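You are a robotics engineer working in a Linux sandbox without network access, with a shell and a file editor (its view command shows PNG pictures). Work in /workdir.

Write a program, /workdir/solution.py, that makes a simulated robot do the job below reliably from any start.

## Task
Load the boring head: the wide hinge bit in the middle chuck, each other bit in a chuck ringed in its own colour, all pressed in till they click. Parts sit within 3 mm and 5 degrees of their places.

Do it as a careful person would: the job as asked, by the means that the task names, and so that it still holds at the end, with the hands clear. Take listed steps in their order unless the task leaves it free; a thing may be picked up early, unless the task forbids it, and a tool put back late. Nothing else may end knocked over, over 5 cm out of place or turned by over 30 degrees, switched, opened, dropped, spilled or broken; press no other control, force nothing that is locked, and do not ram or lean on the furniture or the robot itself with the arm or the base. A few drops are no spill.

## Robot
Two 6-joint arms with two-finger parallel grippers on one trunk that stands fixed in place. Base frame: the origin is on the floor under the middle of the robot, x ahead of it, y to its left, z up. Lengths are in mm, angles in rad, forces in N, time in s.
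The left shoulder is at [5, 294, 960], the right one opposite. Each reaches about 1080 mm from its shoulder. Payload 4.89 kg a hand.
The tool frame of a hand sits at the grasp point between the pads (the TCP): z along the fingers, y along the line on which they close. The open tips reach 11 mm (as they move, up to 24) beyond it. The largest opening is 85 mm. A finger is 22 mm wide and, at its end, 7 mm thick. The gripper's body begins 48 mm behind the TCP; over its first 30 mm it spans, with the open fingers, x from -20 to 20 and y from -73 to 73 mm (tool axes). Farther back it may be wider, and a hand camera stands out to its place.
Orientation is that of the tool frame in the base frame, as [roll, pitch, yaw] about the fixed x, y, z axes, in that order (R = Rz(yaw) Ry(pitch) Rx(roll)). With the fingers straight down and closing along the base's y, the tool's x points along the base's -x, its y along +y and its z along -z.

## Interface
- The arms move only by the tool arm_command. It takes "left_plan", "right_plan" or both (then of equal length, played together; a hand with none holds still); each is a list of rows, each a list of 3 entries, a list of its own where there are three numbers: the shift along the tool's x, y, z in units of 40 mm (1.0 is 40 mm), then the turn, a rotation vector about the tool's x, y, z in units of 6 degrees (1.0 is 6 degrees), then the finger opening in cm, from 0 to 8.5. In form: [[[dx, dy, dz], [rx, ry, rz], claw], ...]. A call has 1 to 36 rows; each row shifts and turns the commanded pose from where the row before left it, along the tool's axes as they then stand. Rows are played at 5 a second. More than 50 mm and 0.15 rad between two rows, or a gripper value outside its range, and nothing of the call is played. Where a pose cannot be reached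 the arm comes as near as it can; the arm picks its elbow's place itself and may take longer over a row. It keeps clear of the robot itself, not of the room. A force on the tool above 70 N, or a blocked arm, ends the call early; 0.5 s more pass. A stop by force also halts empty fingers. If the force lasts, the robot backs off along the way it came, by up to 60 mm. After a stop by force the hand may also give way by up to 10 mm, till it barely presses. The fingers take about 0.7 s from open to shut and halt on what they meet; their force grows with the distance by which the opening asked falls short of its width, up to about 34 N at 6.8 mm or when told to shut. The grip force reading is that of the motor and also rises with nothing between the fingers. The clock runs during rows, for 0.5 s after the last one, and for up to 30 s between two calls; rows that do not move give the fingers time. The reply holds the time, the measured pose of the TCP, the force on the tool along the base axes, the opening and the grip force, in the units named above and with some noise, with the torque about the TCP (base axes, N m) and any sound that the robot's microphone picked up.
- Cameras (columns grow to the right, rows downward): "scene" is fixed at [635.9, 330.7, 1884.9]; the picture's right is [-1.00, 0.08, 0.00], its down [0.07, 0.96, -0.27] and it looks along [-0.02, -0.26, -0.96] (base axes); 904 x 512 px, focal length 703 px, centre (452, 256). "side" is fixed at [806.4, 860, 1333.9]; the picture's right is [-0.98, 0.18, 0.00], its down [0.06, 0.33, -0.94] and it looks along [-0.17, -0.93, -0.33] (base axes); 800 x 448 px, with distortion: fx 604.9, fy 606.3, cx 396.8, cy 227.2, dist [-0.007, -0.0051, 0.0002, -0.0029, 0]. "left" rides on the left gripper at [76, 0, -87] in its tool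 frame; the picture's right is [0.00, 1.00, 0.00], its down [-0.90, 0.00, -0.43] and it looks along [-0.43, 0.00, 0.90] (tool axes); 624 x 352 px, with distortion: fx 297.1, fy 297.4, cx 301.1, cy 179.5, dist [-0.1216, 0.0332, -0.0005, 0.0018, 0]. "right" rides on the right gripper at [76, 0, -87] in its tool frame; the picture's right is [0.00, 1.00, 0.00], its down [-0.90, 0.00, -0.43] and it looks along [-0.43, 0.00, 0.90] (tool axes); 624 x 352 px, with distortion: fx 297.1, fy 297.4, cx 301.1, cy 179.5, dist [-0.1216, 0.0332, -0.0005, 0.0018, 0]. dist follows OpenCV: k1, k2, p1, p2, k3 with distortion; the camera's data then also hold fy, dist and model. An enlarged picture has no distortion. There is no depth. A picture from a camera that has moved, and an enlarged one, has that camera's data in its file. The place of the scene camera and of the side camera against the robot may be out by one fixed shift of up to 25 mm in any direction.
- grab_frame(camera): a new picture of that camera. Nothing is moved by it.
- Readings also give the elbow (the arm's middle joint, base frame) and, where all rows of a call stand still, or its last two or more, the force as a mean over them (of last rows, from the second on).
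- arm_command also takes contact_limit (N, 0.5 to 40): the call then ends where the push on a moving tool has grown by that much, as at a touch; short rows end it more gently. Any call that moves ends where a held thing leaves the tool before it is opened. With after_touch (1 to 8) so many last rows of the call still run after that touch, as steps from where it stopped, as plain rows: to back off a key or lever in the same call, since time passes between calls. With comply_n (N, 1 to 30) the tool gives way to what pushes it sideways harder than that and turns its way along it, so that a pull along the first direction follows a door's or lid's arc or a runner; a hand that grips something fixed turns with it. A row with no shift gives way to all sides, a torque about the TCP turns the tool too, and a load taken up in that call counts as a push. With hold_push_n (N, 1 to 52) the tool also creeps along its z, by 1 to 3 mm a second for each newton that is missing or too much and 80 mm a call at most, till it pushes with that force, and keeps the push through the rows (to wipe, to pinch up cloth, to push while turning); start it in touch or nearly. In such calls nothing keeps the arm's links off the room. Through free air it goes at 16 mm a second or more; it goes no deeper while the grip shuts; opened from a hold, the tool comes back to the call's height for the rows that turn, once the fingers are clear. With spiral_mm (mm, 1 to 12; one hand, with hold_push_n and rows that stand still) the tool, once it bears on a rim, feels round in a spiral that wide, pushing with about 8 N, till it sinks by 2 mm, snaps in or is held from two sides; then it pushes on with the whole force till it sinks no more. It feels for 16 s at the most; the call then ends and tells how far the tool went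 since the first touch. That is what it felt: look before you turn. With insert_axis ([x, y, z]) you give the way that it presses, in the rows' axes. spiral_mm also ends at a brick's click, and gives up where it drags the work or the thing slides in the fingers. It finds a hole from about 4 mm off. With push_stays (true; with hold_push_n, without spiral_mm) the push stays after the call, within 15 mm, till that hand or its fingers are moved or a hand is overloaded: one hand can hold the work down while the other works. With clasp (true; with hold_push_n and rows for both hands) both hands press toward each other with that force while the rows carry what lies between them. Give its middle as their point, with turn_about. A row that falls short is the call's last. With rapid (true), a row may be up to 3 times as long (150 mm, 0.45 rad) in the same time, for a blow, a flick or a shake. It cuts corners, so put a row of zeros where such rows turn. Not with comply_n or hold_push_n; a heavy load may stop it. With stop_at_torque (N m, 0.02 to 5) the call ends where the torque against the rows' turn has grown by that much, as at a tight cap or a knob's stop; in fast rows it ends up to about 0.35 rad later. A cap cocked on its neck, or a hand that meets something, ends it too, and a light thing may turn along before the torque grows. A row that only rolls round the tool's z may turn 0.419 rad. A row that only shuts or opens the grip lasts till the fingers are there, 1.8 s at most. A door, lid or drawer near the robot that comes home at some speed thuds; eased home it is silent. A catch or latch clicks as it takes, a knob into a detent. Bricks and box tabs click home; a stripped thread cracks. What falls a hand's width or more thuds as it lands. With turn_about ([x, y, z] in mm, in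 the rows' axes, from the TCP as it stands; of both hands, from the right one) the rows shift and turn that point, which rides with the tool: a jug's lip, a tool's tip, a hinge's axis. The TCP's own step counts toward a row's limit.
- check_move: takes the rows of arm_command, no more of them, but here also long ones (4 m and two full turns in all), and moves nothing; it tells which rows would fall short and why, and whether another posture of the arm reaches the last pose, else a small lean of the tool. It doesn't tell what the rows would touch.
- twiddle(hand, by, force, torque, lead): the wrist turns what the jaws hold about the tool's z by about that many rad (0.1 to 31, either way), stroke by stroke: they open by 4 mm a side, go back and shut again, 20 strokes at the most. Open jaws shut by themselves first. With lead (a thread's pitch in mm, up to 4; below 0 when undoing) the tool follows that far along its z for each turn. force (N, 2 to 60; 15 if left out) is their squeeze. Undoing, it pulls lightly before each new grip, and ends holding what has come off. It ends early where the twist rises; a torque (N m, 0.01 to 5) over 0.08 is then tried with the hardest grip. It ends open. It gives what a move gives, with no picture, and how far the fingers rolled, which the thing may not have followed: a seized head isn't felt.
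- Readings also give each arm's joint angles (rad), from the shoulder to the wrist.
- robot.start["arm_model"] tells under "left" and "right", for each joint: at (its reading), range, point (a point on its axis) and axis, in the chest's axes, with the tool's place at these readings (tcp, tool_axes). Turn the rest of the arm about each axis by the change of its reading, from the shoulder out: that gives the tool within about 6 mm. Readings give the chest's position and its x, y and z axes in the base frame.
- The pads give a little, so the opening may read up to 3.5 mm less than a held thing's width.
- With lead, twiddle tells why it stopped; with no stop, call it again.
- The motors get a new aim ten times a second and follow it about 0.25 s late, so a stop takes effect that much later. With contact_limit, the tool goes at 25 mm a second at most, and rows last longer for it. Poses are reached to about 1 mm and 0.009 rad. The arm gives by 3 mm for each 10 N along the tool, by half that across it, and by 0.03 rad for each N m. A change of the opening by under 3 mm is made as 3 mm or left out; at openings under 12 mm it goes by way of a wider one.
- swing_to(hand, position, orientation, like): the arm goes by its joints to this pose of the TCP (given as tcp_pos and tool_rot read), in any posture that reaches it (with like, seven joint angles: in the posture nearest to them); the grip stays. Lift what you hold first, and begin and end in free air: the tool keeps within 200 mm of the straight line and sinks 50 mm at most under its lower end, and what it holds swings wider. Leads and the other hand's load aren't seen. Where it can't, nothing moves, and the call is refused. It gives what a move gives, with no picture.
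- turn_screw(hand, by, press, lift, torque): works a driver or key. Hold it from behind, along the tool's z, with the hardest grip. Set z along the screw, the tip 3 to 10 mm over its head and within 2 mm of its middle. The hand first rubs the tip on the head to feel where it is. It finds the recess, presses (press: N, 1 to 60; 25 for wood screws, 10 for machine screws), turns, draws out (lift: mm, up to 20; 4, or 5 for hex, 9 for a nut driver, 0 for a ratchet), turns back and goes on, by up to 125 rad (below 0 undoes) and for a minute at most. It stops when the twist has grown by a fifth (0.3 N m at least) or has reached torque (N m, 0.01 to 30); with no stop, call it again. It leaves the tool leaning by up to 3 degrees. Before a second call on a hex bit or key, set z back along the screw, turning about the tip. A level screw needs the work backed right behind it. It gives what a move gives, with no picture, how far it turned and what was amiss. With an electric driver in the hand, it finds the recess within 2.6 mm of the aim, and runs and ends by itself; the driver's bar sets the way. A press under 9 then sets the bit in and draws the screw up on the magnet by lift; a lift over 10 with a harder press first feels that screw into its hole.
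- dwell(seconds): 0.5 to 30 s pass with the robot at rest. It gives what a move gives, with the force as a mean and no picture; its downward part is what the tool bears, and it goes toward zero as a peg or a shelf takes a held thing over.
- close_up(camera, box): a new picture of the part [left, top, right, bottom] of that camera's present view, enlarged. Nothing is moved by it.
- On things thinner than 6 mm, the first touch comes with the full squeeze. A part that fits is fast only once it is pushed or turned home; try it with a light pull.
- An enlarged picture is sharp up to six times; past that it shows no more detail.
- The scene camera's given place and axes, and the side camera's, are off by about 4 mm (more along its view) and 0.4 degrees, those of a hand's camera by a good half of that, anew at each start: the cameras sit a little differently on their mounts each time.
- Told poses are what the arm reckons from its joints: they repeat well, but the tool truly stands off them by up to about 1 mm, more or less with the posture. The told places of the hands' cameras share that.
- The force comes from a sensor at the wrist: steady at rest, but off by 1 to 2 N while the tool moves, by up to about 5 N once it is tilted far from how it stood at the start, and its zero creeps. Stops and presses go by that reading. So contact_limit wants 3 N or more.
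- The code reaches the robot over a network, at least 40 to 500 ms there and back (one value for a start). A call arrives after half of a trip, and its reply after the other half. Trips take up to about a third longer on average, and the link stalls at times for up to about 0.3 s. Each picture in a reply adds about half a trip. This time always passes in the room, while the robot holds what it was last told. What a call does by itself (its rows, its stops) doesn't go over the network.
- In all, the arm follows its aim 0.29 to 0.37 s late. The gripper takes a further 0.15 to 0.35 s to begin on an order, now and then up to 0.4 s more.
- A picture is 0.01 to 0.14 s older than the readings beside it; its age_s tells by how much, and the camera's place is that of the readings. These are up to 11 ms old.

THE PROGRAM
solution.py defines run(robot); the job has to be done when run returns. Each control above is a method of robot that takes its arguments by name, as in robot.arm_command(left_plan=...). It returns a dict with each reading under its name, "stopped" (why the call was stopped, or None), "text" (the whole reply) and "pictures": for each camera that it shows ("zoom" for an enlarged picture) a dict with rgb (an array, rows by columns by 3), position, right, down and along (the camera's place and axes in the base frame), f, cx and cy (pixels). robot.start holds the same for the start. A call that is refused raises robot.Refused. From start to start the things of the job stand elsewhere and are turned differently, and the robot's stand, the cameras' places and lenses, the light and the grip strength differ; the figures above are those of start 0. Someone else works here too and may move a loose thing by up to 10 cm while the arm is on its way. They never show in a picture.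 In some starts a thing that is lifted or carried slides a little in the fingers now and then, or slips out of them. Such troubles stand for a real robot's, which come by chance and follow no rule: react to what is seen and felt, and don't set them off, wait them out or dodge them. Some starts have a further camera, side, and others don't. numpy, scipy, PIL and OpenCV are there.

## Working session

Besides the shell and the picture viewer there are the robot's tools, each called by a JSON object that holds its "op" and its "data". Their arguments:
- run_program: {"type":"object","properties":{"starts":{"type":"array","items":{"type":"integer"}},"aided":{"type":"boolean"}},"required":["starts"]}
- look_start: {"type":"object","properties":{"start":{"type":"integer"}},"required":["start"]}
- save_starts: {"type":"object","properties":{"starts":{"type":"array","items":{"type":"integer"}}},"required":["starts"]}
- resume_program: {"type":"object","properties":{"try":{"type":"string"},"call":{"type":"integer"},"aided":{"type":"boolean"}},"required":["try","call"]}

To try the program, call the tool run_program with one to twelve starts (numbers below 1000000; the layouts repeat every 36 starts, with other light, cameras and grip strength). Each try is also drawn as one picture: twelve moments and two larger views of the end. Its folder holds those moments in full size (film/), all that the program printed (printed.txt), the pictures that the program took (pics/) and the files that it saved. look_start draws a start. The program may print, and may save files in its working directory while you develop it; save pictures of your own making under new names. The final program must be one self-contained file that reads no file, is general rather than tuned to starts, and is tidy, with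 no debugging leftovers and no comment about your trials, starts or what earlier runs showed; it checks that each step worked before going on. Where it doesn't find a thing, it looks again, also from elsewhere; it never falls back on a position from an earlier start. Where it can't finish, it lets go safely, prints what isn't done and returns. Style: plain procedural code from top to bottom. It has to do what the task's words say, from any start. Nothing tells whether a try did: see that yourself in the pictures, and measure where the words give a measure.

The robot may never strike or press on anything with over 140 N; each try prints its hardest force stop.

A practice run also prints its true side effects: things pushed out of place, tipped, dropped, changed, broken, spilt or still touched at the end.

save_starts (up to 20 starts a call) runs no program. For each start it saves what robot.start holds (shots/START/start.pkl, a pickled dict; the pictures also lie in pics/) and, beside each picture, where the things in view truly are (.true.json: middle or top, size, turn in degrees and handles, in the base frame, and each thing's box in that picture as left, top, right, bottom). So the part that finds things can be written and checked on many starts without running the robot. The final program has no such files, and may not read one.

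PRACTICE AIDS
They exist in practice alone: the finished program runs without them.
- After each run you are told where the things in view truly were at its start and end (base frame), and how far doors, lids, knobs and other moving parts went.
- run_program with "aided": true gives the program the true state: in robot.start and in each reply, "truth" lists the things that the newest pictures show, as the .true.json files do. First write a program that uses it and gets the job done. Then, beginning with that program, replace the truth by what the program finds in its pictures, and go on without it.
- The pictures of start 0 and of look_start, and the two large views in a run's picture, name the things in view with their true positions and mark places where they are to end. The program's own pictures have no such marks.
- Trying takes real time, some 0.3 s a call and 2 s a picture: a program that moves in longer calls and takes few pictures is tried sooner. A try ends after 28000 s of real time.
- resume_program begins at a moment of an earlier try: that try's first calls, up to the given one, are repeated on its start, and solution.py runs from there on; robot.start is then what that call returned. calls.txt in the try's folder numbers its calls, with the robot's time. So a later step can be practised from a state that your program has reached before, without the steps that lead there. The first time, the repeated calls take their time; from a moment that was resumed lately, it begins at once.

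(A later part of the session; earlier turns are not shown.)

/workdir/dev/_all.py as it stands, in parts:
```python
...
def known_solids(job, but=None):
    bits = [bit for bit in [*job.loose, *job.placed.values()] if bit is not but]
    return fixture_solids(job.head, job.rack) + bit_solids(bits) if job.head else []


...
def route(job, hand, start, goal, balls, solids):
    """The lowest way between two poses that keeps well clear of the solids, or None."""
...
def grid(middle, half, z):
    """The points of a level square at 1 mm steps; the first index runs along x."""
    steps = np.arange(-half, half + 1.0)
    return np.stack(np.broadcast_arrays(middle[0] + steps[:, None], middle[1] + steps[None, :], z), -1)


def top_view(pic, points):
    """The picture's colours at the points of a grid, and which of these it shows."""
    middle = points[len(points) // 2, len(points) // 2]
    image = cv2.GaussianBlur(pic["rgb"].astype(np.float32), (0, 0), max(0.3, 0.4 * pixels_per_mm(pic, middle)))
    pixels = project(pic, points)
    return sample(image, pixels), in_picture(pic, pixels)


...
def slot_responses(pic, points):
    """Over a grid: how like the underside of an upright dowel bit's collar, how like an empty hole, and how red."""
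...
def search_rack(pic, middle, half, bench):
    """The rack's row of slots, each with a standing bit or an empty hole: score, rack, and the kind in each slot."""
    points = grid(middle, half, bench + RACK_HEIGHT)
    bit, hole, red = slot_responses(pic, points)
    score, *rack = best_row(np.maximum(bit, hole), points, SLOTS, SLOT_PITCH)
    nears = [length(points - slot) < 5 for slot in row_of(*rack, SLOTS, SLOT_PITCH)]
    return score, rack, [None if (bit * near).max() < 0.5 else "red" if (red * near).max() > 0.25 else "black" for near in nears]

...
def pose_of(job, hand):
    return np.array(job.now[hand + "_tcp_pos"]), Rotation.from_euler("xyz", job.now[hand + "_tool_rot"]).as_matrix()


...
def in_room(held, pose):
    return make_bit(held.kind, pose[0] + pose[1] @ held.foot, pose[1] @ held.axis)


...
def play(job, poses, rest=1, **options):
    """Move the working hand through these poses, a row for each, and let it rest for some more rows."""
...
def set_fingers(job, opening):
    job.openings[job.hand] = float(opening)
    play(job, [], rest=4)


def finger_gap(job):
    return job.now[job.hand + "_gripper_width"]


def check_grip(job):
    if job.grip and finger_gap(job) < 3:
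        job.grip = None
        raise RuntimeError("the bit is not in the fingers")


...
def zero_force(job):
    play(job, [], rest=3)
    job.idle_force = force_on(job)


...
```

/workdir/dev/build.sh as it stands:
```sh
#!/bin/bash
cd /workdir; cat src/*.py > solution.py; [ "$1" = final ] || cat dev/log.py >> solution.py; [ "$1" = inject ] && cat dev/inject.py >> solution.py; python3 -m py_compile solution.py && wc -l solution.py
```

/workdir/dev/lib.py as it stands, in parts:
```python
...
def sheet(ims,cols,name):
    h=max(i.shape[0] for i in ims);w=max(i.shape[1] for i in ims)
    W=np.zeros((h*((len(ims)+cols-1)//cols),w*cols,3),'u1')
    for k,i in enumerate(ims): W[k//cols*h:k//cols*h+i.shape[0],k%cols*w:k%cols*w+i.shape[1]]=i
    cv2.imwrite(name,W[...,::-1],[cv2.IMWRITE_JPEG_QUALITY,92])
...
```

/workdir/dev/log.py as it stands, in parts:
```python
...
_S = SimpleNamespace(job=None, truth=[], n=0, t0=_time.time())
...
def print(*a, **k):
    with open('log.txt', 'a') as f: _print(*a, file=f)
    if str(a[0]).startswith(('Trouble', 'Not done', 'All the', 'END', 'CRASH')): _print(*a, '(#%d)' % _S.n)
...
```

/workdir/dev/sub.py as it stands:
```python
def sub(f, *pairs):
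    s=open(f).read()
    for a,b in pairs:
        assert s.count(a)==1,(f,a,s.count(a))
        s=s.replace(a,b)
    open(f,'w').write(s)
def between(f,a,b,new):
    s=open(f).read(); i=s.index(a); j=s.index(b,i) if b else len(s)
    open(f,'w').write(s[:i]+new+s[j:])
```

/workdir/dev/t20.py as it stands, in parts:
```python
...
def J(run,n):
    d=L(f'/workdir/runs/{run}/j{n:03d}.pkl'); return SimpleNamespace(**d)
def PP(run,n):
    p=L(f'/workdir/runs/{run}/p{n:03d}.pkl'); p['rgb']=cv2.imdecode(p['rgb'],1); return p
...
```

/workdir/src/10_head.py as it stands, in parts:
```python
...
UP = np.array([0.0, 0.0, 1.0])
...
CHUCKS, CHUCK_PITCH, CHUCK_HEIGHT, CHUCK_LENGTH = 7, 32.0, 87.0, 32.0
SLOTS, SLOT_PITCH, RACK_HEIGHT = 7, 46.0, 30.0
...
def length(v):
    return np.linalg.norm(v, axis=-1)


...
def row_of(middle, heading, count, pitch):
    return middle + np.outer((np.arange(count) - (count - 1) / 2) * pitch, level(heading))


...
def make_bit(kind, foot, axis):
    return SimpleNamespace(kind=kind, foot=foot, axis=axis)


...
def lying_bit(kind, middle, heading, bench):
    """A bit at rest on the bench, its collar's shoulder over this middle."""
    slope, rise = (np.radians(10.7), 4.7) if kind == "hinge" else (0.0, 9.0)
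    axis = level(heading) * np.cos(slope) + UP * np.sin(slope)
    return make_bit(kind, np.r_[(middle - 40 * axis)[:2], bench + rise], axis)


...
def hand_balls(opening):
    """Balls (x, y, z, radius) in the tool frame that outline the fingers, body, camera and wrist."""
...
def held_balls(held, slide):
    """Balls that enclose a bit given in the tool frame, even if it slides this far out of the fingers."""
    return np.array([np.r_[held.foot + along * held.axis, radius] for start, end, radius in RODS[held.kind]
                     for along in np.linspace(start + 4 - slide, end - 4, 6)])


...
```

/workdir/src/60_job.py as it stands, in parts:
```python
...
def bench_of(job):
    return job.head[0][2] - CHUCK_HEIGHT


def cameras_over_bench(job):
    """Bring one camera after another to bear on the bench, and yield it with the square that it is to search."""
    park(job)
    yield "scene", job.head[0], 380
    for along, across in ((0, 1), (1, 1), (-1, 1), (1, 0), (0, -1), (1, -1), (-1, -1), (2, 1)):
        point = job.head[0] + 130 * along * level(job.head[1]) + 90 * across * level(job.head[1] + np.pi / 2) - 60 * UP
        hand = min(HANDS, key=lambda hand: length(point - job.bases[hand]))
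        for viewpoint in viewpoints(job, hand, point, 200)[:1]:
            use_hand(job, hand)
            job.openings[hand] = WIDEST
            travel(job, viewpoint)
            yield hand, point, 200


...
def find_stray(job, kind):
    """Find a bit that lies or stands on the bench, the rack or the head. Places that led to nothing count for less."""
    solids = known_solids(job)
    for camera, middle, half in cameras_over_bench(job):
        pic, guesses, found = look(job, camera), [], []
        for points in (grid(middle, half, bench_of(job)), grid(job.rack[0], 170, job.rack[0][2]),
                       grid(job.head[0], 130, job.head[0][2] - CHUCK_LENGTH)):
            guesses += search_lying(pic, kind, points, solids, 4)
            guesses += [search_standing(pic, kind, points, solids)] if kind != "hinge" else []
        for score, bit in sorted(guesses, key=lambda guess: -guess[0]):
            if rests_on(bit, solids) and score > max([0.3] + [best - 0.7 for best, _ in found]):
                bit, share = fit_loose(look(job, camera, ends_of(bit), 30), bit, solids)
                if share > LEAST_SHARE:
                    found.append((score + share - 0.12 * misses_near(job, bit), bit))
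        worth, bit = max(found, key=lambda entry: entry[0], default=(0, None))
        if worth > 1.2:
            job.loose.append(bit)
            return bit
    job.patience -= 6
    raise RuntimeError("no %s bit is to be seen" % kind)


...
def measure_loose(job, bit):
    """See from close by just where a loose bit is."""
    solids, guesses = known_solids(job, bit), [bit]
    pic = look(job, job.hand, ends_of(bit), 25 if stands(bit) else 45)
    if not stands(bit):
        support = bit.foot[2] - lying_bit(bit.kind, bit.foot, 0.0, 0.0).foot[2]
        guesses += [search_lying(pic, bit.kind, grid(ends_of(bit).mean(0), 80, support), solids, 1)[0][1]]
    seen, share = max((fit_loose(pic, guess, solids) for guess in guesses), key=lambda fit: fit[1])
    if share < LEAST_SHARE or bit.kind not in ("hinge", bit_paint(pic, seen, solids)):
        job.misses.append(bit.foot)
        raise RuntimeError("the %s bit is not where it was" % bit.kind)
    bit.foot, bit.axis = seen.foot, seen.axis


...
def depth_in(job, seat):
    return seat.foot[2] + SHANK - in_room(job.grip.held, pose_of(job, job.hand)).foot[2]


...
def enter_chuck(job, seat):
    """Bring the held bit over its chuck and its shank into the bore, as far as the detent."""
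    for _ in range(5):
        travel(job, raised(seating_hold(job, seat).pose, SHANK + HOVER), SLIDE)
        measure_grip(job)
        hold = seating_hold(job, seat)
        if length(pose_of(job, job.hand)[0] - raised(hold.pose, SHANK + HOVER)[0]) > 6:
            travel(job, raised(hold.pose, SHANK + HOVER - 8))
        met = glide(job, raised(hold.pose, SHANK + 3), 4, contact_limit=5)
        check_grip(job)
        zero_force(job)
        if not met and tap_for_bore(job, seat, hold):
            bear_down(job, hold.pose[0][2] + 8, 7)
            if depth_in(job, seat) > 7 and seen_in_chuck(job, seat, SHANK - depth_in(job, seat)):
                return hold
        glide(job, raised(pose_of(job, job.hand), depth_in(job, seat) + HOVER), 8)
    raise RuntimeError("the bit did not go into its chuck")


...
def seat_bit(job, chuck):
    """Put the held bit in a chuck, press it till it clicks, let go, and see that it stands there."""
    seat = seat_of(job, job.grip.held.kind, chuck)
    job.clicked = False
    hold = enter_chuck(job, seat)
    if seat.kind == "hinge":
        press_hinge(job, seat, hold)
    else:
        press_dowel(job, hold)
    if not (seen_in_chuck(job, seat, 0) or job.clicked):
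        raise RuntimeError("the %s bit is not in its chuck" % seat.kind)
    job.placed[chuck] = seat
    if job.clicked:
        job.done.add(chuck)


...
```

```bash
cd /workdir && python3 - <<'E'
exec(open('dev/sub.py').read())
Jb='src/60_job.py'
sub(Jb,('''        for points in (grid(middle, half, bench_of(job)), grid(job.rack[0], 170, job.rack[0][2]),
                       grid(job.head[0], 130, job.head[0][2] - CHUCK_LENGTH)):
''','''        for points in map(grid, (middle, job.rack[0], job.head[0]), (half, 170, 130), supports(job)):
'''),
('''        support = bit.foot[2] - lying_bit(bit.kind, bit.foot, 0.0, 0.0).foot[2]
''','''        support = min(supports(job), key=lambda height: abs(height + 7 - bit.foot[2]))
'''),
('''def cameras_over_bench(''','''def supports(job):
    """The heights of the bench, the rack and the head's case."""
    return bench_of(job) + np.array([0, RACK_HEIGHT, CHUCK_HEIGHT - CHUCK_LENGTH])


def cameras_over_bench('''),
('''        zero_force(job)
        if not met and tap_for_bore''','''        zero_force(job)
        job.clicked = False
        if not met and tap_for_bore'''),
('if depth_in(job, seat) > 7 and seen_in_chuck','if job.clicked or depth_in(job, seat) > 7 and seen_in_chuck'),
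('''    job.clicked = False
    hold = enter_chuck''','''    hold = enter_chuck'''))
E
cat > dev/inject.py <<'E'


# ---- injected drops
import os as _os
_no = int(_os.getcwd().split('start')[-1]) if 'start' in _os.getcwd() else 0
_rng = np.random.default_rng(_no)
_S.mode = _no % 4; _S.drops = {int(_rng.choice([4, 5]))} if _S.mode != 0 else {6}; _S.carries = 0
_travel = travel
def _drop(job):
    job.openings[job.hand] = job.grip.width + 8; play(job, [], rest=5); set_fingers(job, 0)
    check_grip(job)
def travel(job, goal, slide=0.0):
    if slide and length(pose_of(job, job.hand)[0] - goal[0]) > 40:
        _S.carries += 1
        if _S.carries - 1 in _S.drops and _S.mode in (0, 3):
            balls = np.vstack([hand_balls(finger_gap(job)), held_balls(job.grip.held, slide)])
            path = route(job, job.hand, pose_of(job, job.hand), goal, balls, known_solids(job))
            k = int(_rng.integers(4, 9))
            play(job, path[:k], rest=1)
            print('Trouble INJECTED at row %d of %d' % (k, len(path)), job.grip.held.kind, in_room(job.grip.held, pose_of(job, job.hand)).foot)
            _drop(job)
    return _travel(job, goal, slide)
_tap = tap_for_bore
def tap_for_bore(job, seat, hold):
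    if _S.carries - 1 in _S.drops and _S.mode in (1, 2):
        _S.drops = set()
        if _S.mode == 2: job.grip.origin = make_bit(seat.kind, job.grip.origin.foot, -UP + 0.001)
        raise RuntimeError('INJECTED put back %d' % _S.mode)
    return _tap(job, seat, hold)
E
dev/build.sh inject
```

```text
1453 solution.py
```

{"op": "run_program", "data": {"starts": [44,46,47,48,49,50,51,52,54,56,58,53], "aided": true}}

```text
start 44: the program ran to its end; ended at 680 s after 384 calls; force stops 0; side effects: none; picture: runs/022_start44/film.png
truly, at the start (base frame, mm): red dowel bit middle [682.0, 118.0, 949.0], turned -48.0 degrees; black dowel bit middle [579.0, 26.0, 949.0], turned -48.0 degrees; red dowel bit middle [648.0, 87.0, 949.0], turned -48.0 degrees; hinge bit middle [744.0, 227.0, 912.0], turned 124.0 degrees; red dowel bit middle [545.0, -5.0, 949.0], turned -48.0 degrees; black dowel bit middle [716.0, 149.0, 949.0], turned -48.0 degrees; red dowel bit middle [613.0, 57.0, 949.0], turned -48.0 degrees; bench dog middle [720.0, -265.0, 898.0], turned -45.0 degrees; yellow parts tray middle [778.0, -113.0, 917.0], turned 45.0 degrees; bench dog middle [788.0, -197.0, 898.0], turned -45.0 degrees; bit block middle [648.0, 87.0, 915.0], turned -138.0 degrees; brass knob middle [870.0, -240.0, 918.0], turned 161.0 degrees
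truly, at the end (base frame, mm): red dowel bit middle [656.0, -65.0, 1007.0], turned -57.0 degrees; black dowel bit middle [724.0, 3.0, 1007.0], turned -42.0 degrees; red dowel bit middle [701.0, -20.0, 1007.0], turned -42.0 degrees; hinge bit middle [744.0, 227.0, 912.0], turned 124.0 degrees; red dowel bit middle [545.0, -5.0, 949.0], turned -48.0 degrees; black dowel bit middle [633.0, -88.0, 1007.0], turned -42.0 degrees; red dowel bit middle [746.0, 25.0, 1007.0], turned -63.0 degrees
Trouble: no hinge bit is to be seen (#184)
Trouble: the red bit is not where it was (#191)
Trouble: no hinge bit is to be seen (#252)
Trouble: the red bit is not where it was (#259)
Trouble: no hinge bit is to be seen (#320)
Trouble: no hinge bit is to be seen (#382)
Not done: no bit has clicked into chucks [0, 3]. (#384)
END calls 384 real 988 (#384)

start 46: the program ran to its end; ended at 474 s after 222 calls; force stops 0; side effects: none; picture: runs/022_start46/film.png
truly, at the start (base frame, mm): red dowel bit middle [667.0, 104.0, 949.0], turned -44.0 degrees; black dowel bit middle [572.0, 5.0, 949.0], turned -44.0 degrees; red dowel bit middle [635.0, 71.0, 949.0], turned -44.0 degrees; hinge bit middle [787.0, 219.0, 912.0], turned -165.0 degrees; red dowel bit middle [540.0, -28.0, 949.0], turned -44.0 degrees; black dowel bit middle [699.0, 137.0, 949.0], turned -44.0 degrees; red dowel bit middle [603.0, 38.0, 949.0], turned -44.0 degrees; bench dog middle [755.0, -230.0, 898.0], turned -45.0 degrees; bit block middle [635.0, 71.0, 915.0], turned -134.0 degrees; yellow parts tray middle [813.0, -78.0, 917.0], turned 45.0 degrees; bench dog middle [823.0, -162.0, 898.0], turned -45.0 degrees
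truly, at the end (base frame, mm): red dowel bit middle [646.0, -75.0, 1007.0], turned -25.0 degrees; black dowel bit middle [759.0, 38.0, 1007.0], turned -37.0 degrees; red dowel bit middle [692.0, -30.0, 1007.0], turned -50.0 degrees; hinge bit middle [714.0, -7.0, 1006.0], turned -157.0 degrees; red dowel bit middle [782.0, 61.0, 1007.0], turned -43.0 degrees; black dowel bit middle [669.0, -52.0, 1006.0], turned -53.0 degrees; red dowel bit middle [737.0, 15.0, 1007.0], turned -35.0 degrees
Trouble: INJECTED put back 2 (#139)
All the bits have clicked in. (#222)
END calls 222 real 642 (#222)

start 47: the program ran to its end; ended at 1291 s after 474 calls; force stops 0; side effects: none; picture: runs/022_start47/film.png
truly, at the start (base frame, mm): red dowel bit middle [652.0, 109.0, 949.0], turned -47.0 degrees; black dowel bit middle [552.0, 14.0, 949.0], turned -47.0 degrees; red dowel bit middle [619.0, 77.0, 949.0], turned -47.0 degrees; hinge bit middle [719.0, 223.0, 912.0], turned 135.0 degrees; red dowel bit middle [519.0, -18.0, 949.0], turned -47.0 degrees; black dowel bit middle [685.0, 140.0, 949.0], turned -47.0 degrees; red dowel bit middle [585.0, 45.0, 949.0], turned -47.0 degrees; bit block middle [619.0, 77.0, 915.0], turned -137.0 degrees; bench dog middle [720.0, -265.0, 898.0], turned -45.0 degrees
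truly, at the end (base frame, mm): red dowel bit middle [611.0, -110.0, 1007.0], turned -36.0 degrees; black dowel bit middle [724.0, 3.0, 1007.0], turned -39.0 degrees; red dowel bit middle [656.0, -65.0, 1007.0], turned -53.0 degrees; hinge bit middle [679.0, -42.0, 1006.0], turned -129.0 degrees; red dowel bit middle [747.0, 25.0, 1006.0], turned -46.0 degrees; black dowel bit middle [634.0, -88.0, 1007.0], turned 87.0 degrees; red dowel bit middle [702.0, -20.0, 1007.0], turned -38.0 degrees
Trouble: the bit is not in the fingers (#69)
Trouble INJECTED at row 7 of 17 black [ 651.2   62.5 1037.8] (#128)
Trouble: the bit is not in the fingers (#130)
Trouble: the chuck cannot be reached with the bit as it is held (#162)
Trouble: the black bit cannot be taken as planned (#179)
Trouble: the chuck cannot be reached with the bit as it is held (#198)
Trouble: the bit is not in the fingers (#357)
Trouble: the black bit cannot be taken as planned (#370)
All the bits have clicked in. (#474)
END calls 474 real 1585 (#474)

start 48: the program ran to its end; ended at 496 s after 232 calls; force stops 0; side effects: none; picture: runs/022_start48/film.png
truly, at the start (base frame, mm): red dowel bit middle [702.0, 158.0, 949.0], turned -44.0 degrees; black dowel bit middle [606.0, 59.0, 949.0], turned -44.0 degrees; red dowel bit middle [670.0, 125.0, 949.0], turned -44.0 degrees; hinge bit middle [764.0, 120.0, 912.0], turned 31.0 degrees; red dowel bit middle [574.0, 26.0, 949.0], turned -44.0 degrees; black dowel bit middle [734.0, 191.0, 949.0], turned -44.0 degrees; red dowel bit middle [638.0, 92.0, 949.0], turned -44.0 degrees; bit block middle [670.0, 125.0, 915.0], turned -134.0 degrees; bench dog middle [755.0, -230.0, 898.0], turned -45.0 degrees; yellow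 parts tray middle [813.0, -78.0, 917.0], turned 45.0 degrees
truly, at the end (base frame, mm): red dowel bit middle [646.0, -75.0, 1007.0], turned -42.0 degrees; black dowel bit middle [759.0, 38.0, 1007.0], turned -36.0 degrees; red dowel bit middle [691.0, -30.0, 1007.0], turned -57.0 degrees; hinge bit middle [714.0, -7.0, 1006.0], turned 148.0 degrees; red dowel bit middle [782.0, 61.0, 1007.0], turned -42.0 degrees; black dowel bit middle [669.0, -52.0, 1007.0], turned -32.0 degrees; red dowel bit middle [737.0, 15.0, 1007.0], turned -31.0 degrees
Trouble: the bit is not in the fingers (#118)
Trouble INJECTED at row 4 of 37 hinge [ 720.2 -125.8 1024.5] (#192)
Trouble: the bit is not in the fingers (#194)
All the bits have clicked in. (#232)
END calls 232 real 635 (#232)

start 49: the program ran to its end; ended at 510 s after 234 calls; force stops 0; side effects: none; picture: runs/022_start49/film.png
truly, at the start (base frame, mm): red dowel bit middle [786.0, 18.0, 949.0], turned -46.0 degrees; black dowel bit middle [687.0, -78.0, 949.0], turned -46.0 degrees; red dowel bit middle [753.0, -14.0, 949.0], turned -46.0 degrees; hinge bit middle [811.0, -30.0, 912.0], turned 162.0 degrees; red dowel bit middle [654.0, -110.0, 949.0], turned -46.0 degrees; black dowel bit middle [819.0, 50.0, 949.0], turned -46.0 degrees; red dowel bit middle [720.0, -46.0, 949.0], turned -46.0 degrees
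truly, at the end (base frame, mm): red dowel bit middle [752.0, -181.0, 1007.0], turned -30.0 degrees; black dowel bit middle [865.0, -68.0, 1006.0], turned -30.0 degrees; red dowel bit middle [797.0, -136.0, 1007.0], turned -58.0 degrees; hinge bit middle [820.0, -113.0, 1006.0], turned -160.0 degrees; red dowel bit middle [888.0, -45.0, 1007.0], turned -52.0 degrees; black dowel bit middle [775.0, -159.0, 1007.0], turned -58.0 degrees; red dowel bit middle [843.0, -91.0, 1007.0], turned -32.0 degrees
Trouble: the bit is not in the fingers (#68)
Trouble: INJECTED put back 1 (#129)
All the bits have clicked in. (#234)
END calls 234 real 693 (#234)

start 50: the program ran to its end; ended at 461 s after 226 calls; force stops 0; side effects: none; picture: runs/022_start50/film.png
truly, at the start (base frame, mm): red dowel bit middle [743.0, 90.0, 949.0], turned -45.0 degrees; black dowel bit middle [646.0, -8.0, 949.0], turned -45.0 degrees; red dowel bit middle [711.0, 57.0, 949.0], turned -45.0 degrees; hinge bit middle [824.0, 216.0, 912.0], turned 41.0 degrees; red dowel bit middle [613.0, -41.0, 949.0], turned -45.0 degrees; black dowel bit middle [776.0, 122.0, 949.0], turned -45.0 degrees; red dowel bit middle [678.0, 24.0, 949.0], turned -45.0 degrees; bit block middle [711.0, 57.0, 915.0], turned -135.0 degrees
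truly, at the end (base frame, mm): red dowel bit middle [646.0, -145.0, 1007.0], turned -150.0 degrees; black dowel bit middle [759.0, -32.0, 1007.0], turned -34.0 degrees; red dowel bit middle [692.0, -100.0, 1006.0], turned -54.0 degrees; hinge bit middle [714.0, -77.0, 1006.0], turned -133.0 degrees; red dowel bit middle [782.0, -10.0, 1007.0], turned -48.0 degrees; black dowel bit middle [669.0, -123.0, 1007.0], turned -59.0 degrees; red dowel bit middle [737.0, -55.0, 1007.0], turned -39.0 degrees
Trouble: INJECTED put back 2 (#138)
Trouble: the bit is not in the fingers (#141)
Trouble: the red bit cannot be taken as planned (#152)
All the bits have clicked in. (#226)
END calls 226 real 697 (#226)

start 51: the program ran to its end; ended at 516 s after 323 calls; force stops 0; side effects: head bit on the floor; picture: runs/022_start51/film.png
truly, at the start (base frame, mm): red dowel bit middle [750.0, 170.0, 949.0], turned -41.0 degrees; black dowel bit middle [659.0, 67.0, 949.0], turned -41.0 degrees; red dowel bit middle [720.0, 136.0, 949.0], turned -41.0 degrees; hinge bit middle [885.0, 275.0, 912.0], turned -127.0 degrees; red dowel bit middle [629.0, 32.0, 949.0], turned -41.0 degrees; black dowel bit middle [780.0, 205.0, 949.0], turned -41.0 degrees; red dowel bit middle [689.0, 101.0, 949.0], turned -41.0 degrees; bit block middle [720.0, 136.0, 915.0], turned -131.0 degrees
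truly, at the end (base frame, mm): red dowel bit middle [717.0, -4.0, 1007.0], turned -55.0 degrees; black dowel bit middle [830.0, 109.0, 1007.0], turned 9.0 degrees; red dowel bit middle [762.0, 41.0, 1007.0], turned -50.0 degrees; hinge bit middle [784.0, 64.0, 1006.0], turned -169.0 degrees; red dowel bit middle [853.0, 132.0, 1007.0], turned -27.0 degrees; black dowel bit middle [377.0, 379.0, 9.0], turned 70.0 degrees; red dowel bit middle [807.0, 86.0, 1007.0], turned 6.0 degrees
Trouble INJECTED at row 8 of 23 black [ 712.6  185.  1023.2] (#118)
Trouble: the bit is not in the fingers (#120)
Trouble: no black bit is to be seen (#189)
Trouble: no black bit is to be seen (#259)
Not done: no bit has clicked into chucks [1]. (#323)
END calls 323 real 787 (#323)

start 52: the program ran to its end; ended at 590 s after 284 calls; force stops 0; side effects: head bit on the floor; picture: runs/022_start52/film.png
truly, at the start (base frame, mm): red dowel bit middle [726.0, 109.0, 949.0], turned -48.0 degrees; black dowel bit middle [624.0, 16.0, 949.0], turned -48.0 degrees; red dowel bit middle [692.0, 78.0, 949.0], turned -48.0 degrees; hinge bit middle [821.0, 99.0, 912.0], turned 61.0 degrees; red dowel bit middle [590.0, -15.0, 949.0], turned -48.0 degrees; black dowel bit middle [760.0, 139.0, 949.0], turned -48.0 degrees; red dowel bit middle [658.0, 47.0, 949.0], turned -48.0 degrees; bench dog middle [826.0, -230.0, 898.0], turned -45.0 degrees; bit block middle [692.0, 78.0, 915.0], turned -138.0 degrees
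truly, at the end (base frame, mm): red dowel bit middle [717.0, -75.0, 1007.0], turned -46.0 degrees; black dowel bit middle [830.0, 38.0, 1007.0], turned -34.0 degrees; red dowel bit middle [762.0, -30.0, 1007.0], turned -56.0 degrees; hinge bit middle [241.0, 1077.0, 12.0], turned -119.0 degrees; red dowel bit middle [853.0, 61.0, 1007.0], turned -44.0 degrees; black dowel bit middle [739.0, -52.0, 1007.0], turned -56.0 degrees; red dowel bit middle [807.0, 16.0, 1007.0], turned -41.0 degrees
Trouble INJECTED at row 8 of 31 hinge [ 754.1  209.  1094. ] (#176)
Trouble: the bit is not in the fingers (#178)
Trouble: no hinge bit is to be seen (#232)
Trouble: no hinge bit is to be seen (#282)
Not done: no bit has clicked into chucks [3]. (#284)
END calls 284 real 797 (#284)

start 54: the program ran to its end; ended at 461 s after 228 calls; force stops 0; side effects: none; picture: runs/022_start54/film.png
truly, at the start (base frame, mm): red dowel bit middle [785.0, 127.0, 949.0], turned -55.0 degrees; black dowel bit middle [672.0, 48.0, 949.0], turned -55.0 degrees; red dowel bit middle [747.0, 101.0, 949.0], turned -55.0 degrees; hinge bit middle [939.0, 233.0, 912.0], turned -12.0 degrees; red dowel bit middle [634.0, 22.0, 949.0], turned -55.0 degrees; black dowel bit middle [822.0, 154.0, 949.0], turned -55.0 degrees; red dowel bit middle [709.0, 75.0, 949.0], turned -55.0 degrees
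truly, at the end (base frame, mm): red dowel bit middle [752.0, -39.0, 1007.0], turned -20.0 degrees; black dowel bit middle [866.0, 74.0, 1007.0], turned -13.0 degrees; red dowel bit middle [798.0, 6.0, 1007.0], turned -60.0 degrees; hinge bit middle [820.0, 28.0, 1006.0], turned -152.0 degrees; red dowel bit middle [888.0, 96.0, 1007.0], turned -39.0 degrees; black dowel bit middle [776.0, -17.0, 1007.0], turned -22.0 degrees; red dowel bit middle [843.0, 51.0, 1007.0], turned -9.0 degrees
Trouble: INJECTED put back 2 (#121)
All the bits have clicked in. (#228)
END calls 228 real 640 (#228)

start 56: the program ran to its end; ended at 600 s after 325 calls; force stops 0; side effects: head bit on the floor; picture: runs/022_start56/film.png
truly, at the start (base frame, mm): red dowel bit middle [746.0, 186.0, 949.0], turned -38.0 degrees; black dowel bit middle [660.0, 77.0, 949.0], turned -38.0 degrees; red dowel bit middle [717.0, 149.0, 949.0], turned -38.0 degrees; hinge bit middle [841.0, 286.0, 912.0], turned 146.0 degrees; red dowel bit middle [632.0, 41.0, 949.0], turned -38.0 degrees; black dowel bit middle [774.0, 222.0, 949.0], turned -38.0 degrees; red dowel bit middle [689.0, 113.0, 949.0], turned -38.0 degrees; bit block middle [717.0, 149.0, 915.0], turned -128.0 degrees
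truly, at the end (base frame, mm): red dowel bit middle [717.0, -4.0, 1007.0], turned 3.0 degrees; black dowel bit middle [830.0, 109.0, 1007.0], turned 30.0 degrees; red dowel bit middle [762.0, 41.0, 1007.0], turned -48.0 degrees; hinge bit middle [259.0, 1202.0, 12.0], turned -145.0 degrees; red dowel bit middle [853.0, 132.0, 1007.0], turned -24.0 degrees; black dowel bit middle [740.0, 19.0, 1007.0], turned 47.0 degrees; red dowel bit middle [807.0, 86.0, 1007.0], turned 6.0 degrees
Trouble: the bit is not in the fingers (#44)
Trouble INJECTED at row 5 of 35 hinge [ 790.4  309.5 1003.5] (#194)
Trouble: the bit is not in the fingers (#196)
Trouble: no hinge bit is to be seen (#260)
Trouble: no hinge bit is to be seen (#323)
Not done: no bit has clicked into chucks [3]. (#325)
END calls 325 real 849 (#325)

start 58: the program ran to its end; ended at 543 s after 245 calls; force stops 0; side effects: none; picture: runs/022_start58/film.png
truly, at the start (base frame, mm): red dowel bit middle [782.0, 148.0, 949.0], turned -47.0 degrees; black dowel bit middle [681.0, 54.0, 949.0], turned -47.0 degrees; red dowel bit middle [749.0, 117.0, 949.0], turned -47.0 degrees; hinge bit middle [846.0, 263.0, 912.0], turned -172.0 degrees; red dowel bit middle [648.0, 23.0, 949.0], turned -47.0 degrees; black dowel bit middle [816.0, 180.0, 949.0], turned -47.0 degrees; red dowel bit middle [715.0, 85.0, 949.0], turned -47.0 degrees; bit block middle [749.0, 117.0, 915.0], turned -137.0 degrees
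truly, at the end (base frame, mm): red dowel bit middle [717.0, -75.0, 1007.0], turned -56.0 degrees; black dowel bit middle [830.0, 39.0, 1007.0], turned -45.0 degrees; red dowel bit middle [762.0, -29.0, 1007.0], turned -51.0 degrees; hinge bit middle [785.0, -6.0, 1006.0], turned -150.0 degrees; red dowel bit middle [852.0, 61.0, 1007.0], turned -50.0 degrees; black dowel bit middle [740.0, -52.0, 1007.0], turned -56.0 degrees; red dowel bit middle [807.0, 16.0, 1007.0], turned -42.0 degrees
Trouble: INJECTED put back 2 (#152)
All the bits have clicked in. (#245)
END calls 245 real 752 (#245)

start 53: the program ran to its end; ended at 451 s after 224 calls; force stops 0; side effects: none; picture: runs/022_start53/film.png
truly, at the start (base frame, mm): red dowel bit middle [729.0, 18.0, 949.0], turned -46.0 degrees; black dowel bit middle [630.0, -78.0, 949.0], turned -46.0 degrees; red dowel bit middle [696.0, -14.0, 949.0], turned -46.0 degrees; hinge bit middle [885.0, 125.0, 912.0], turned 162.0 degrees; red dowel bit middle [597.0, -110.0, 949.0], turned -46.0 degrees; black dowel bit middle [762.0, 50.0, 949.0], turned -46.0 degrees; red dowel bit middle [663.0, -46.0, 949.0], turned -46.0 degrees; bit block middle [696.0, -14.0, 915.0], turned -136.0 degrees
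truly, at the end (base frame, mm): red dowel bit middle [717.0, -146.0, 1007.0], turned -36.0 degrees; black dowel bit middle [830.0, -32.0, 1007.0], turned -31.0 degrees; red dowel bit middle [762.0, -100.0, 1007.0], turned -50.0 degrees; hinge bit middle [785.0, -77.0, 1006.0], turned -104.0 degrees; red dowel bit middle [853.0, -10.0, 1007.0], turned -46.0 degrees; black dowel bit middle [740.0, -123.0, 1007.0], turned -55.0 degrees; red dowel bit middle [807.0, -55.0, 1007.0], turned -30.0 degrees
Trouble: INJECTED put back 1 (#141)
All the bits have clicked in. (#224)
END calls 224 real 591 (#224)
```

```bash
cd /workdir && head -24 runs/022_start44/log.txt | cut -c1-220; sed -n '/LOAD 0/,/#192/p' runs/022_start44/log.txt | cut -c1-200 | head -30; for s in 47 48 49 50 56; do echo == $s; grep -B4 "^Trouble: the bit is not in" runs/022_start$s/log.txt | grep -v "^--\|fit #\|PLAN\|lying" | grep -B3 "left the tool" | cut -c1-180; done
```

```text
   #1 t4 r rows 16 at [ 400.4 -448.7 1260.8] az90/t0 err [0.5 0.6 0.7] F [0.3 0.  0.3] w 85.1/0  
   #2 t7 l rows 13 at [ 399.9  449.1 1259.9] az158/t0 err [ 0.  -0.4 -0.2] F [ 0.2 -0.2  0.4] w 85.1/0  
   head #4 [ 684.7  -26.5 1001.5] 45.12 share 0.96
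   #5 t15 l rows 23 at [ 644.    -6.5 1131.5] az-24/t15 err [1.9 1.  2.2] F [ 0.6 -0.2 -0.3] w 85.1/0  
   fingers #6 [ 1.1  1.5 -1.6] 0.84
   head #7 [678.8 -42.6 986.3] 44.77 share 0.96
   #8 t21 l rows 23 at [ 401.4  450.7 1259. ] az-39/t0 err [ 1.5  1.2 -1.1] F [ 0.2 -0.3  0. ] w 85.1/0  
   #9 t27 r rows 22 at [ 640.6  -45.6 1128.6] az19/t15 err [ 0.2 -1.  -0.7] F [-0.9 -0.5  0.7] w 85.1/0  
   fingers #10 [0.6 0.6 5.5] 0.90
   head #11 [679.6 -42.2 987.3] 45.08 share 0.89
HEAD (array([679.2, -42.4, 986.8]), np.float64(0.7840320858570542)) ['red', 'black', 'red', 'hinge', 'red', 'black', 'red'] {'scene': array([ -5.6, -15.9, -14.7]), 'right': array([0.6, 0.6, 5.5]), 'left': array([ 1.1,  1
LOAD 6 call 11 real 37
   #12 t33 r rows 22 at [ 398.9 -448.9 1258.4] az61/t0 err [-1.   0.4 -1.7] F [ 0.  -0.4  0.3] w 85.1/0  
   rack #14 [681.9 118.2 929.8] 41.97 share 0.67 xxxxxoo []
RACK (array([681.9, 118.2, 929.8]), np.float64(0.7324781068784876)) [('black', array([579.2,  25.9, 909.8])), ('red', array([613.4,  56.7, 909.8])), ('red', array([647.6,  87.4, 909.8])), ('red', array([681.9, 118.2, 909
PLAN right w8 axis [-0.5  0.  -0.9] pick az40/t30 -2.9 total -5.7 
   #16 t43 r rows 24 at [ 587.8   33.2 1024.8] az40/t30 err [ 0.6 -1.4 -0. ] F [-1.4 -0.2  0.1] w 47.2/0  
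   fit #17 red share 0.64 foot [614.5  57.3 909.8] moved [1.  0.6 0. ] turned 0.0 head 0 slope 90.0 TRUTH red d err [1.5 0.3 0.1] tilt 0
   #18 t46 r rows 6 at [ 591.8   38.  1016.4] az40/t30 err [ 0.1 -0.2 -0.5] F [-1.   0.1  0.6] w 22.0/0  
   #19 t48 r rows 8 at [608.8  52.4 978.3] az40/t30 err [-0.1 -0.3  0.4] F [-1.   0.2  0.4] w 22.0/0 contact_limit 
   #20 t51 r rows 0 at [608.9  52.3 978.1] az40/t30 err  F [-1.4  0.   0.6] w 7.9/23  
   #21 t53 r rows 7 at [ 608.9   52.5 1031. ] az40/t30 err [ 0.   0.2 -0.1] F [-1.2  0.2 -0.9] w 7.9/24  
   #22 t56 r rows 12 at [ 740.5   22.2 1088.2] az24/t30 err [ 0.1  0.  -0.1] F [-0.7  0.4  0.6] w 7.9/24  
   fit #23 red share 0.77 foot [ 747.5   24.8 1020.3] moved [ 0.2 -0.4  0.6] turned 0.1 head 115 slope 89.6 TRUTH red d err [ 1.4  1.1 -0.4] tilt 0
LOAD 0 call 127 real 319
   #128 t248 r rows 20 at [ 401.1 -449.  1260.1] az119/t0 err [1.2 0.3 0. ] F [-0.4  0.1 -0.4] w 21.6/0  
   lying [(0.81, array([424.3, -32.6, 904.5])), (0.77, array([434.3,  59.7, 904.5])), (0.76, array([703.9, 225.6, 904.5])), (0.76, array([808.6, 236.8, 904.5]))]
   lying [(0.87, array([700.5, 218.2, 934.5])), (0.79, array([790.2, 215.2, 934.5])), (0.74, array([757.2, 194. , 934.5])), (0.69, array([743.7, 150.8, 934.5]))]
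   lying [(0.71, array([662.6, -88.2, 959.5])), (0.68, array([640.8, -64.3, 959.5])), (0.68, array([713.9, -17.6, 959.5])), (0.65, array([ 583.8, -113.5,  959.5]))]
   fit #130 hinge share 0.18 foot [427.5 -36.4 903.5] moved [ 3.3 -3.9 -1. ] turned 8.9 head -135 slope 11.8 TRUTH red d err [-144.6  -58.7  -37.4] tilt 0
   fit #131 hinge share 0.18 foot [783.3 212.8 934.6] moved [-6.9 -2.4  0.1] turned 1.0 head -180 slope 9.9 TRUTH hinge err [  0.6 -14.5  29.4] tilt 80
   fit #132 hinge share 0.11 foot [434.5  58.3 904.3] moved [ 0.2 -1.4 -0.2] turned 3.1 head -93 slope 11.1 TRUTH red d err [-112.5   24.8  -37.1] tilt 0
   fit #133 hinge share 0.12 foot [743.5 148.2 934.2] moved [-0.2 -2.6 -0.3] turned 0.7 head 73 slope 10.7 TRUTH hinge err [ 10.9 -42.   29.6] tilt 80
   #134 t259 l rows 21 at [ 591.    33.  1124.9] az-27/t5 err [ 0.2  0.1 -0.3] F [ 0.   0.3 -0.4] w 85.1/0  
   lying [(0.72, array([607.9, -81.4, 904.5])), (0.71, array([612.5,  13.3, 904.5])), (0.71, array([ 772.8, -174. ,  904.5])), (0.7, array([ 748.3, -161.7,  904.5]))]
   lying [(0.92, array([683.4, 198. , 934.5])), (0.86, array([781.3, 219.3, 934.5])), (0.8, array([752.9,  98.2, 934.5])), (0.77, array([728.5, 173.1, 934.5]))]
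   lying [(0.75, array([650. , -89.9, 959.5])), (0.73, array([798.1,   7.6, 959.5])), (0.72, array([ 627.4, -163.8,  959.5])), (0.72, array([ 713.3, -126.2,  959.5]))]
   fit #136 hinge share 0.12 foot [784.4 219.2 936.2] moved [ 3.1 -0.1  1.7] turned 3.0 head -171 slope 9.7 TRUTH hinge err [  2.1 -13.9  30.8] tilt 80
   fit #137 hinge share 0.18 foot [ 770.7 -175.9  905.8] moved [-2.1 -2.   1.3] turned 4.9 head 142 slope 8.4 TRUTH red d err [ 83.9 -87.2 -95.5] tilt 0
   fit #138 hinge share 0.20 foot [ 753.7 -161.5  905.5] moved [5.4 0.2 1. ] turned 2.2 head 122 slope 10.1 TRUTH red d err [ 77.1 -63.7 -94.6] tilt 0
   #139 t265 l rows 10 at [ 681.1  119.9 1125. ] az-15/t5 err [-0.1 -0.3 -0.2] F [ 0.1 -0.2  0.1] w 85.1/0  
   lying [(0.81, array([704.2, 214. , 904.5])), (0.8, array([780.2, -58.7, 904.5])), (0.77, array([799.1, 232.3, 904.5])), (0.75, array([763.7, 206.5, 904.5]))]
   lying [(0.89, array([690.8, 210.1, 934.5])), (0.83, array([785.3, 224.3, 934.5])), (0.77, array([748.6, 196.1, 934.5])), (0.73, array([786.5, 157.1, 934.5]))]
   lying [(0.74, array([763.5, -43.3, 959.5])), (0.73, array([ 756.3, -104.2,  959.5])), (0.73, array([783.5, -10.6, 959.5])), (0.71, array([711.7, -13.2, 959.5]))]
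   fit #141 hinge share 0.17 foot [786.2 216.8 934.8] moved [ 0.9 -7.6  0.3] turned 2.9 head -171 slope 10.4 TRUTH hinge err [  4.  -16.3  29.9] tilt 80
   fit #142 hinge share 0.16 foot [783.8 -56.  903.8] moved [ 3.5  2.7 -0.7] turned 0.9 head -12 slope 11.6 TRUTH red d err [ 75.4 -89.2 -95.3] tilt 0
   fit #143 hinge share 0.13 foot [784.4 159.3 934. ] moved [-2.1  2.2 -0.5] turned 0.1 head 120 slope 10.8 TRUTH hinge err [ 21.  -34.3  29.4] tilt 80
   #144 t273 l rows 21 at [ 399.3  449.3 1259.4] az42/t0 err [-0.6 -0.2 -0.7] F [ 0.7  0.2 -0.3] w 85.1/0  
   #145 t279 r rows 19 at [ 498.1  -82.8 1124.8] az24/t5 err [-0.7 -0.8 -0.4] F [-0.4 -0.2  0.3] w 85.1/0  
   lying [(0.73, array([ 655.7, -220.8,  904.5])), (0.72, array([607.2, -76.4, 904.5])), (0.72, array([400.9, -39.4, 904.5])), (0.71, array([ 444.2, -119.5,  904.5]))]
   lying [(0.84, array([739.6, 213.3, 934.5])), (0.82, array([675.8, 164.5, 934.5])), (0.77, array([550.5,  95. , 934.5])), (0.74, array([726.9, 182.3, 934.5]))]
   lying [(0.75, array([ 643.3, -152.4,  959.5])), (0.73, array([ 726.1, -116.4,  959.5])), (0.73, array([739.3, -20.3, 959.5])), (0.73, array([736.1, -50.4, 959.5]))]
   fit #147 hinge share 0.27 foot [733.3 -48.9 960.5] moved [-2.8  1.5  0.9] turned 3.3 head 154 slope 8.0 TRUTH red d err [ -2.7 -11.8 -41. ] tilt 0
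   fit #148 hinge share 0.07 foot [ 655.5 -220.   904.4] moved [-0.2  0.8 -0.1] turned 0.3 head 108 slope 10.7 TRUTH black err [ 10.4 -95.3 -95.3] tilt 0
== 47
   #66 t156 r rows 6 at [ 560.5   30.3 1016.8] az30/t30 err [ 0.2 -0.5 -0.1] F [-0.4  2.8 -1.1] w 21.6/0  
   #67 t159 r rows 8 at [579.1  41.8 978.2] az30/t30 err [-0.7 -0.2  0.3] F [-0.2  3.  -1.2] w 21.6/0 contact_limit 
   #68 t161 r rows 0 at [579.1  41.8 978.1] az30/t30 err  F [ 0.1  3.  -1. ] w 7.6/27  
   #69 t163 r rows 7 at [ 579.1   42.  1031. ] az30/t30 err [ 0.   0.2 -0.1] F [-1.1  2.4 -1.3] w 0.0/22  stopped in row 8 (right hand): the held thing left the tool
== 48
   #115 t226 r rows 6 at [ 713.4  171.7 1016.2] az45/t30 err [-0.1 -0.4  0. ] F [0.  0.7 0.8] w 21.6/0  
   #116 t229 r rows 8 at [729.4 188.1 977.4] az45/t30 err [-0.   0.1  0.2] F [0.  0.5 0.3] w 21.6/0 contact_limit 
   #117 t231 r rows 0 at [729.5 187.9 977.4] az45/t30 err  F [0.2 0.8 0.8] w 8.0/25  
   #118 t233 r rows 7 at [ 729.1  187.9 1030.2] az45/t30 err [-0.4  0.  -0.2] F [-0.1  1.3  0.4] w 0.0/22  stopped in row 8 (right hand): the held thing left the tool
== 49
   #65 t133 r rows 6 at [ 693.2  -55.  1016.4] az20/t30 err [ 0.6  0.5 -0. ] F [-0.2  0.5  0. ] w 22.4/0  
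   #66 t136 r rows 8 at [713.  -47.5 977.1] az20/t30 err [-0.8  0.3 -0.3] F [-1.   0.1  0.8] w 22.4/0 contact_limit 
   #67 t138 r rows 0 at [713.  -47.5 977.1] az20/t30 err  F [-1.2  0.3  0.4] w 7.6/28  
   #68 t140 r rows 7 at [ 713.1  -47.7 1029.1] az20/t30 err [ 0.1 -0.2 -1. ] F [-0.4  0.3  0. ] w 0.0/23  stopped in row 7 (right hand): the held thing left the tool
== 50
   #138 t257 r rows 0 at [ 640.1 -149.4 1057.3] az30/t30 err  F [ 0.9 -0.1  0.1] w 7.5/36  
Trouble: INJECTED put back 2
   #139 t258 r rows 4 at [ 640.2 -149.3 1081.6] az30/t30 err [ 0.1  0.1 -0.7] F [ 0.7  0.3 -0.4] w 7.5/36  
   #141 t266 r rows 28 at [ 730.6 -231.1  950.3] az120/t60 err [-0.  -0.3 -0.1] F [ 0.3  3.6 -2.2] w 0.0/29  stopped in row 28 (right hand): the held thing left the tool
== 56
   #41 t85 l rows 6 at [ 633.4   87.  1017.2] az-20/t30 err [ 0.1  0.  -0.1] F [ 0.2 -1.2  0. ] w 21.6/0  
   #42 t88 l rows 8 at [654.6  79.3 978.2] az-21/t30 err [ 0.1  0.  -0.1] F [ 0.2 -0.5 -0.1] w 21.6/0 contact_limit 
   #43 t90 l rows 0 at [654.6  79.3 978.1] az-21/t30 err  F [ 0.3 -0.1 -0.1] w 7.7/32  
   #44 t92 l rows 7 at [ 654.3   79.3 1031.8] az-21/t30 err [-0.3  0.   0.7] F [ 0.4 -0.3 -0.7] w 0.0/25  stopped in row 8 (left hand): the held thing left the tool
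```

```bash
cd /workdir && cat > dev/t23.py <<'E'
__name__='x'; exec(open('/workdir/dev/t20.py').read())
job=J('022_start44',14); ims=[]
for n in (13,14):
    p=PP('022_start44',n); pts=grid(np.array([648,87,0.]),230,929.8); bit,hole,red=slot_responses(p,pts)
    for s in row_of(np.array([648,87,929.8]),np.radians(42),9,46):
        near=length(pts-s)<5; print('%.2f/%.2f'%(bit[near].max(),hole[near].max()),end='  ')
    print(search_rack(p,job.head[0],380,bench_of(job)))
    ims.append(np.uint8(top_view(p,pts)[0]))
ims.append(np.uint8(np.dstack([bit,hole,hole*0])*255))
sheet(ims,3,'dev/m.jpg')
E
python3 dev/t23.py
```

```text
0.00/0.00  0.78/0.64  0.98/1.00  0.96/0.62  0.82/0.88  0.77/0.84  0.88/0.70  0.26/1.00  0.30/1.00  (0.8354377150535583, [array([683.18, 117.62, 929.82]), np.float64(0.7155849933176751)], ['black', 'red', 'red', 'red', 'black', None, None])
0.00/0.00  0.86/0.59  1.00/0.59  1.00/0.63  0.97/0.88  0.84/0.78  0.87/0.79  0.32/1.00  0.31/1.00  (0.9235615134239197, [array([683.18, 117.62, 929.82]), np.float64(0.7155849933176751)], ['black', 'red', 'red', 'red', 'black', None, None])
```

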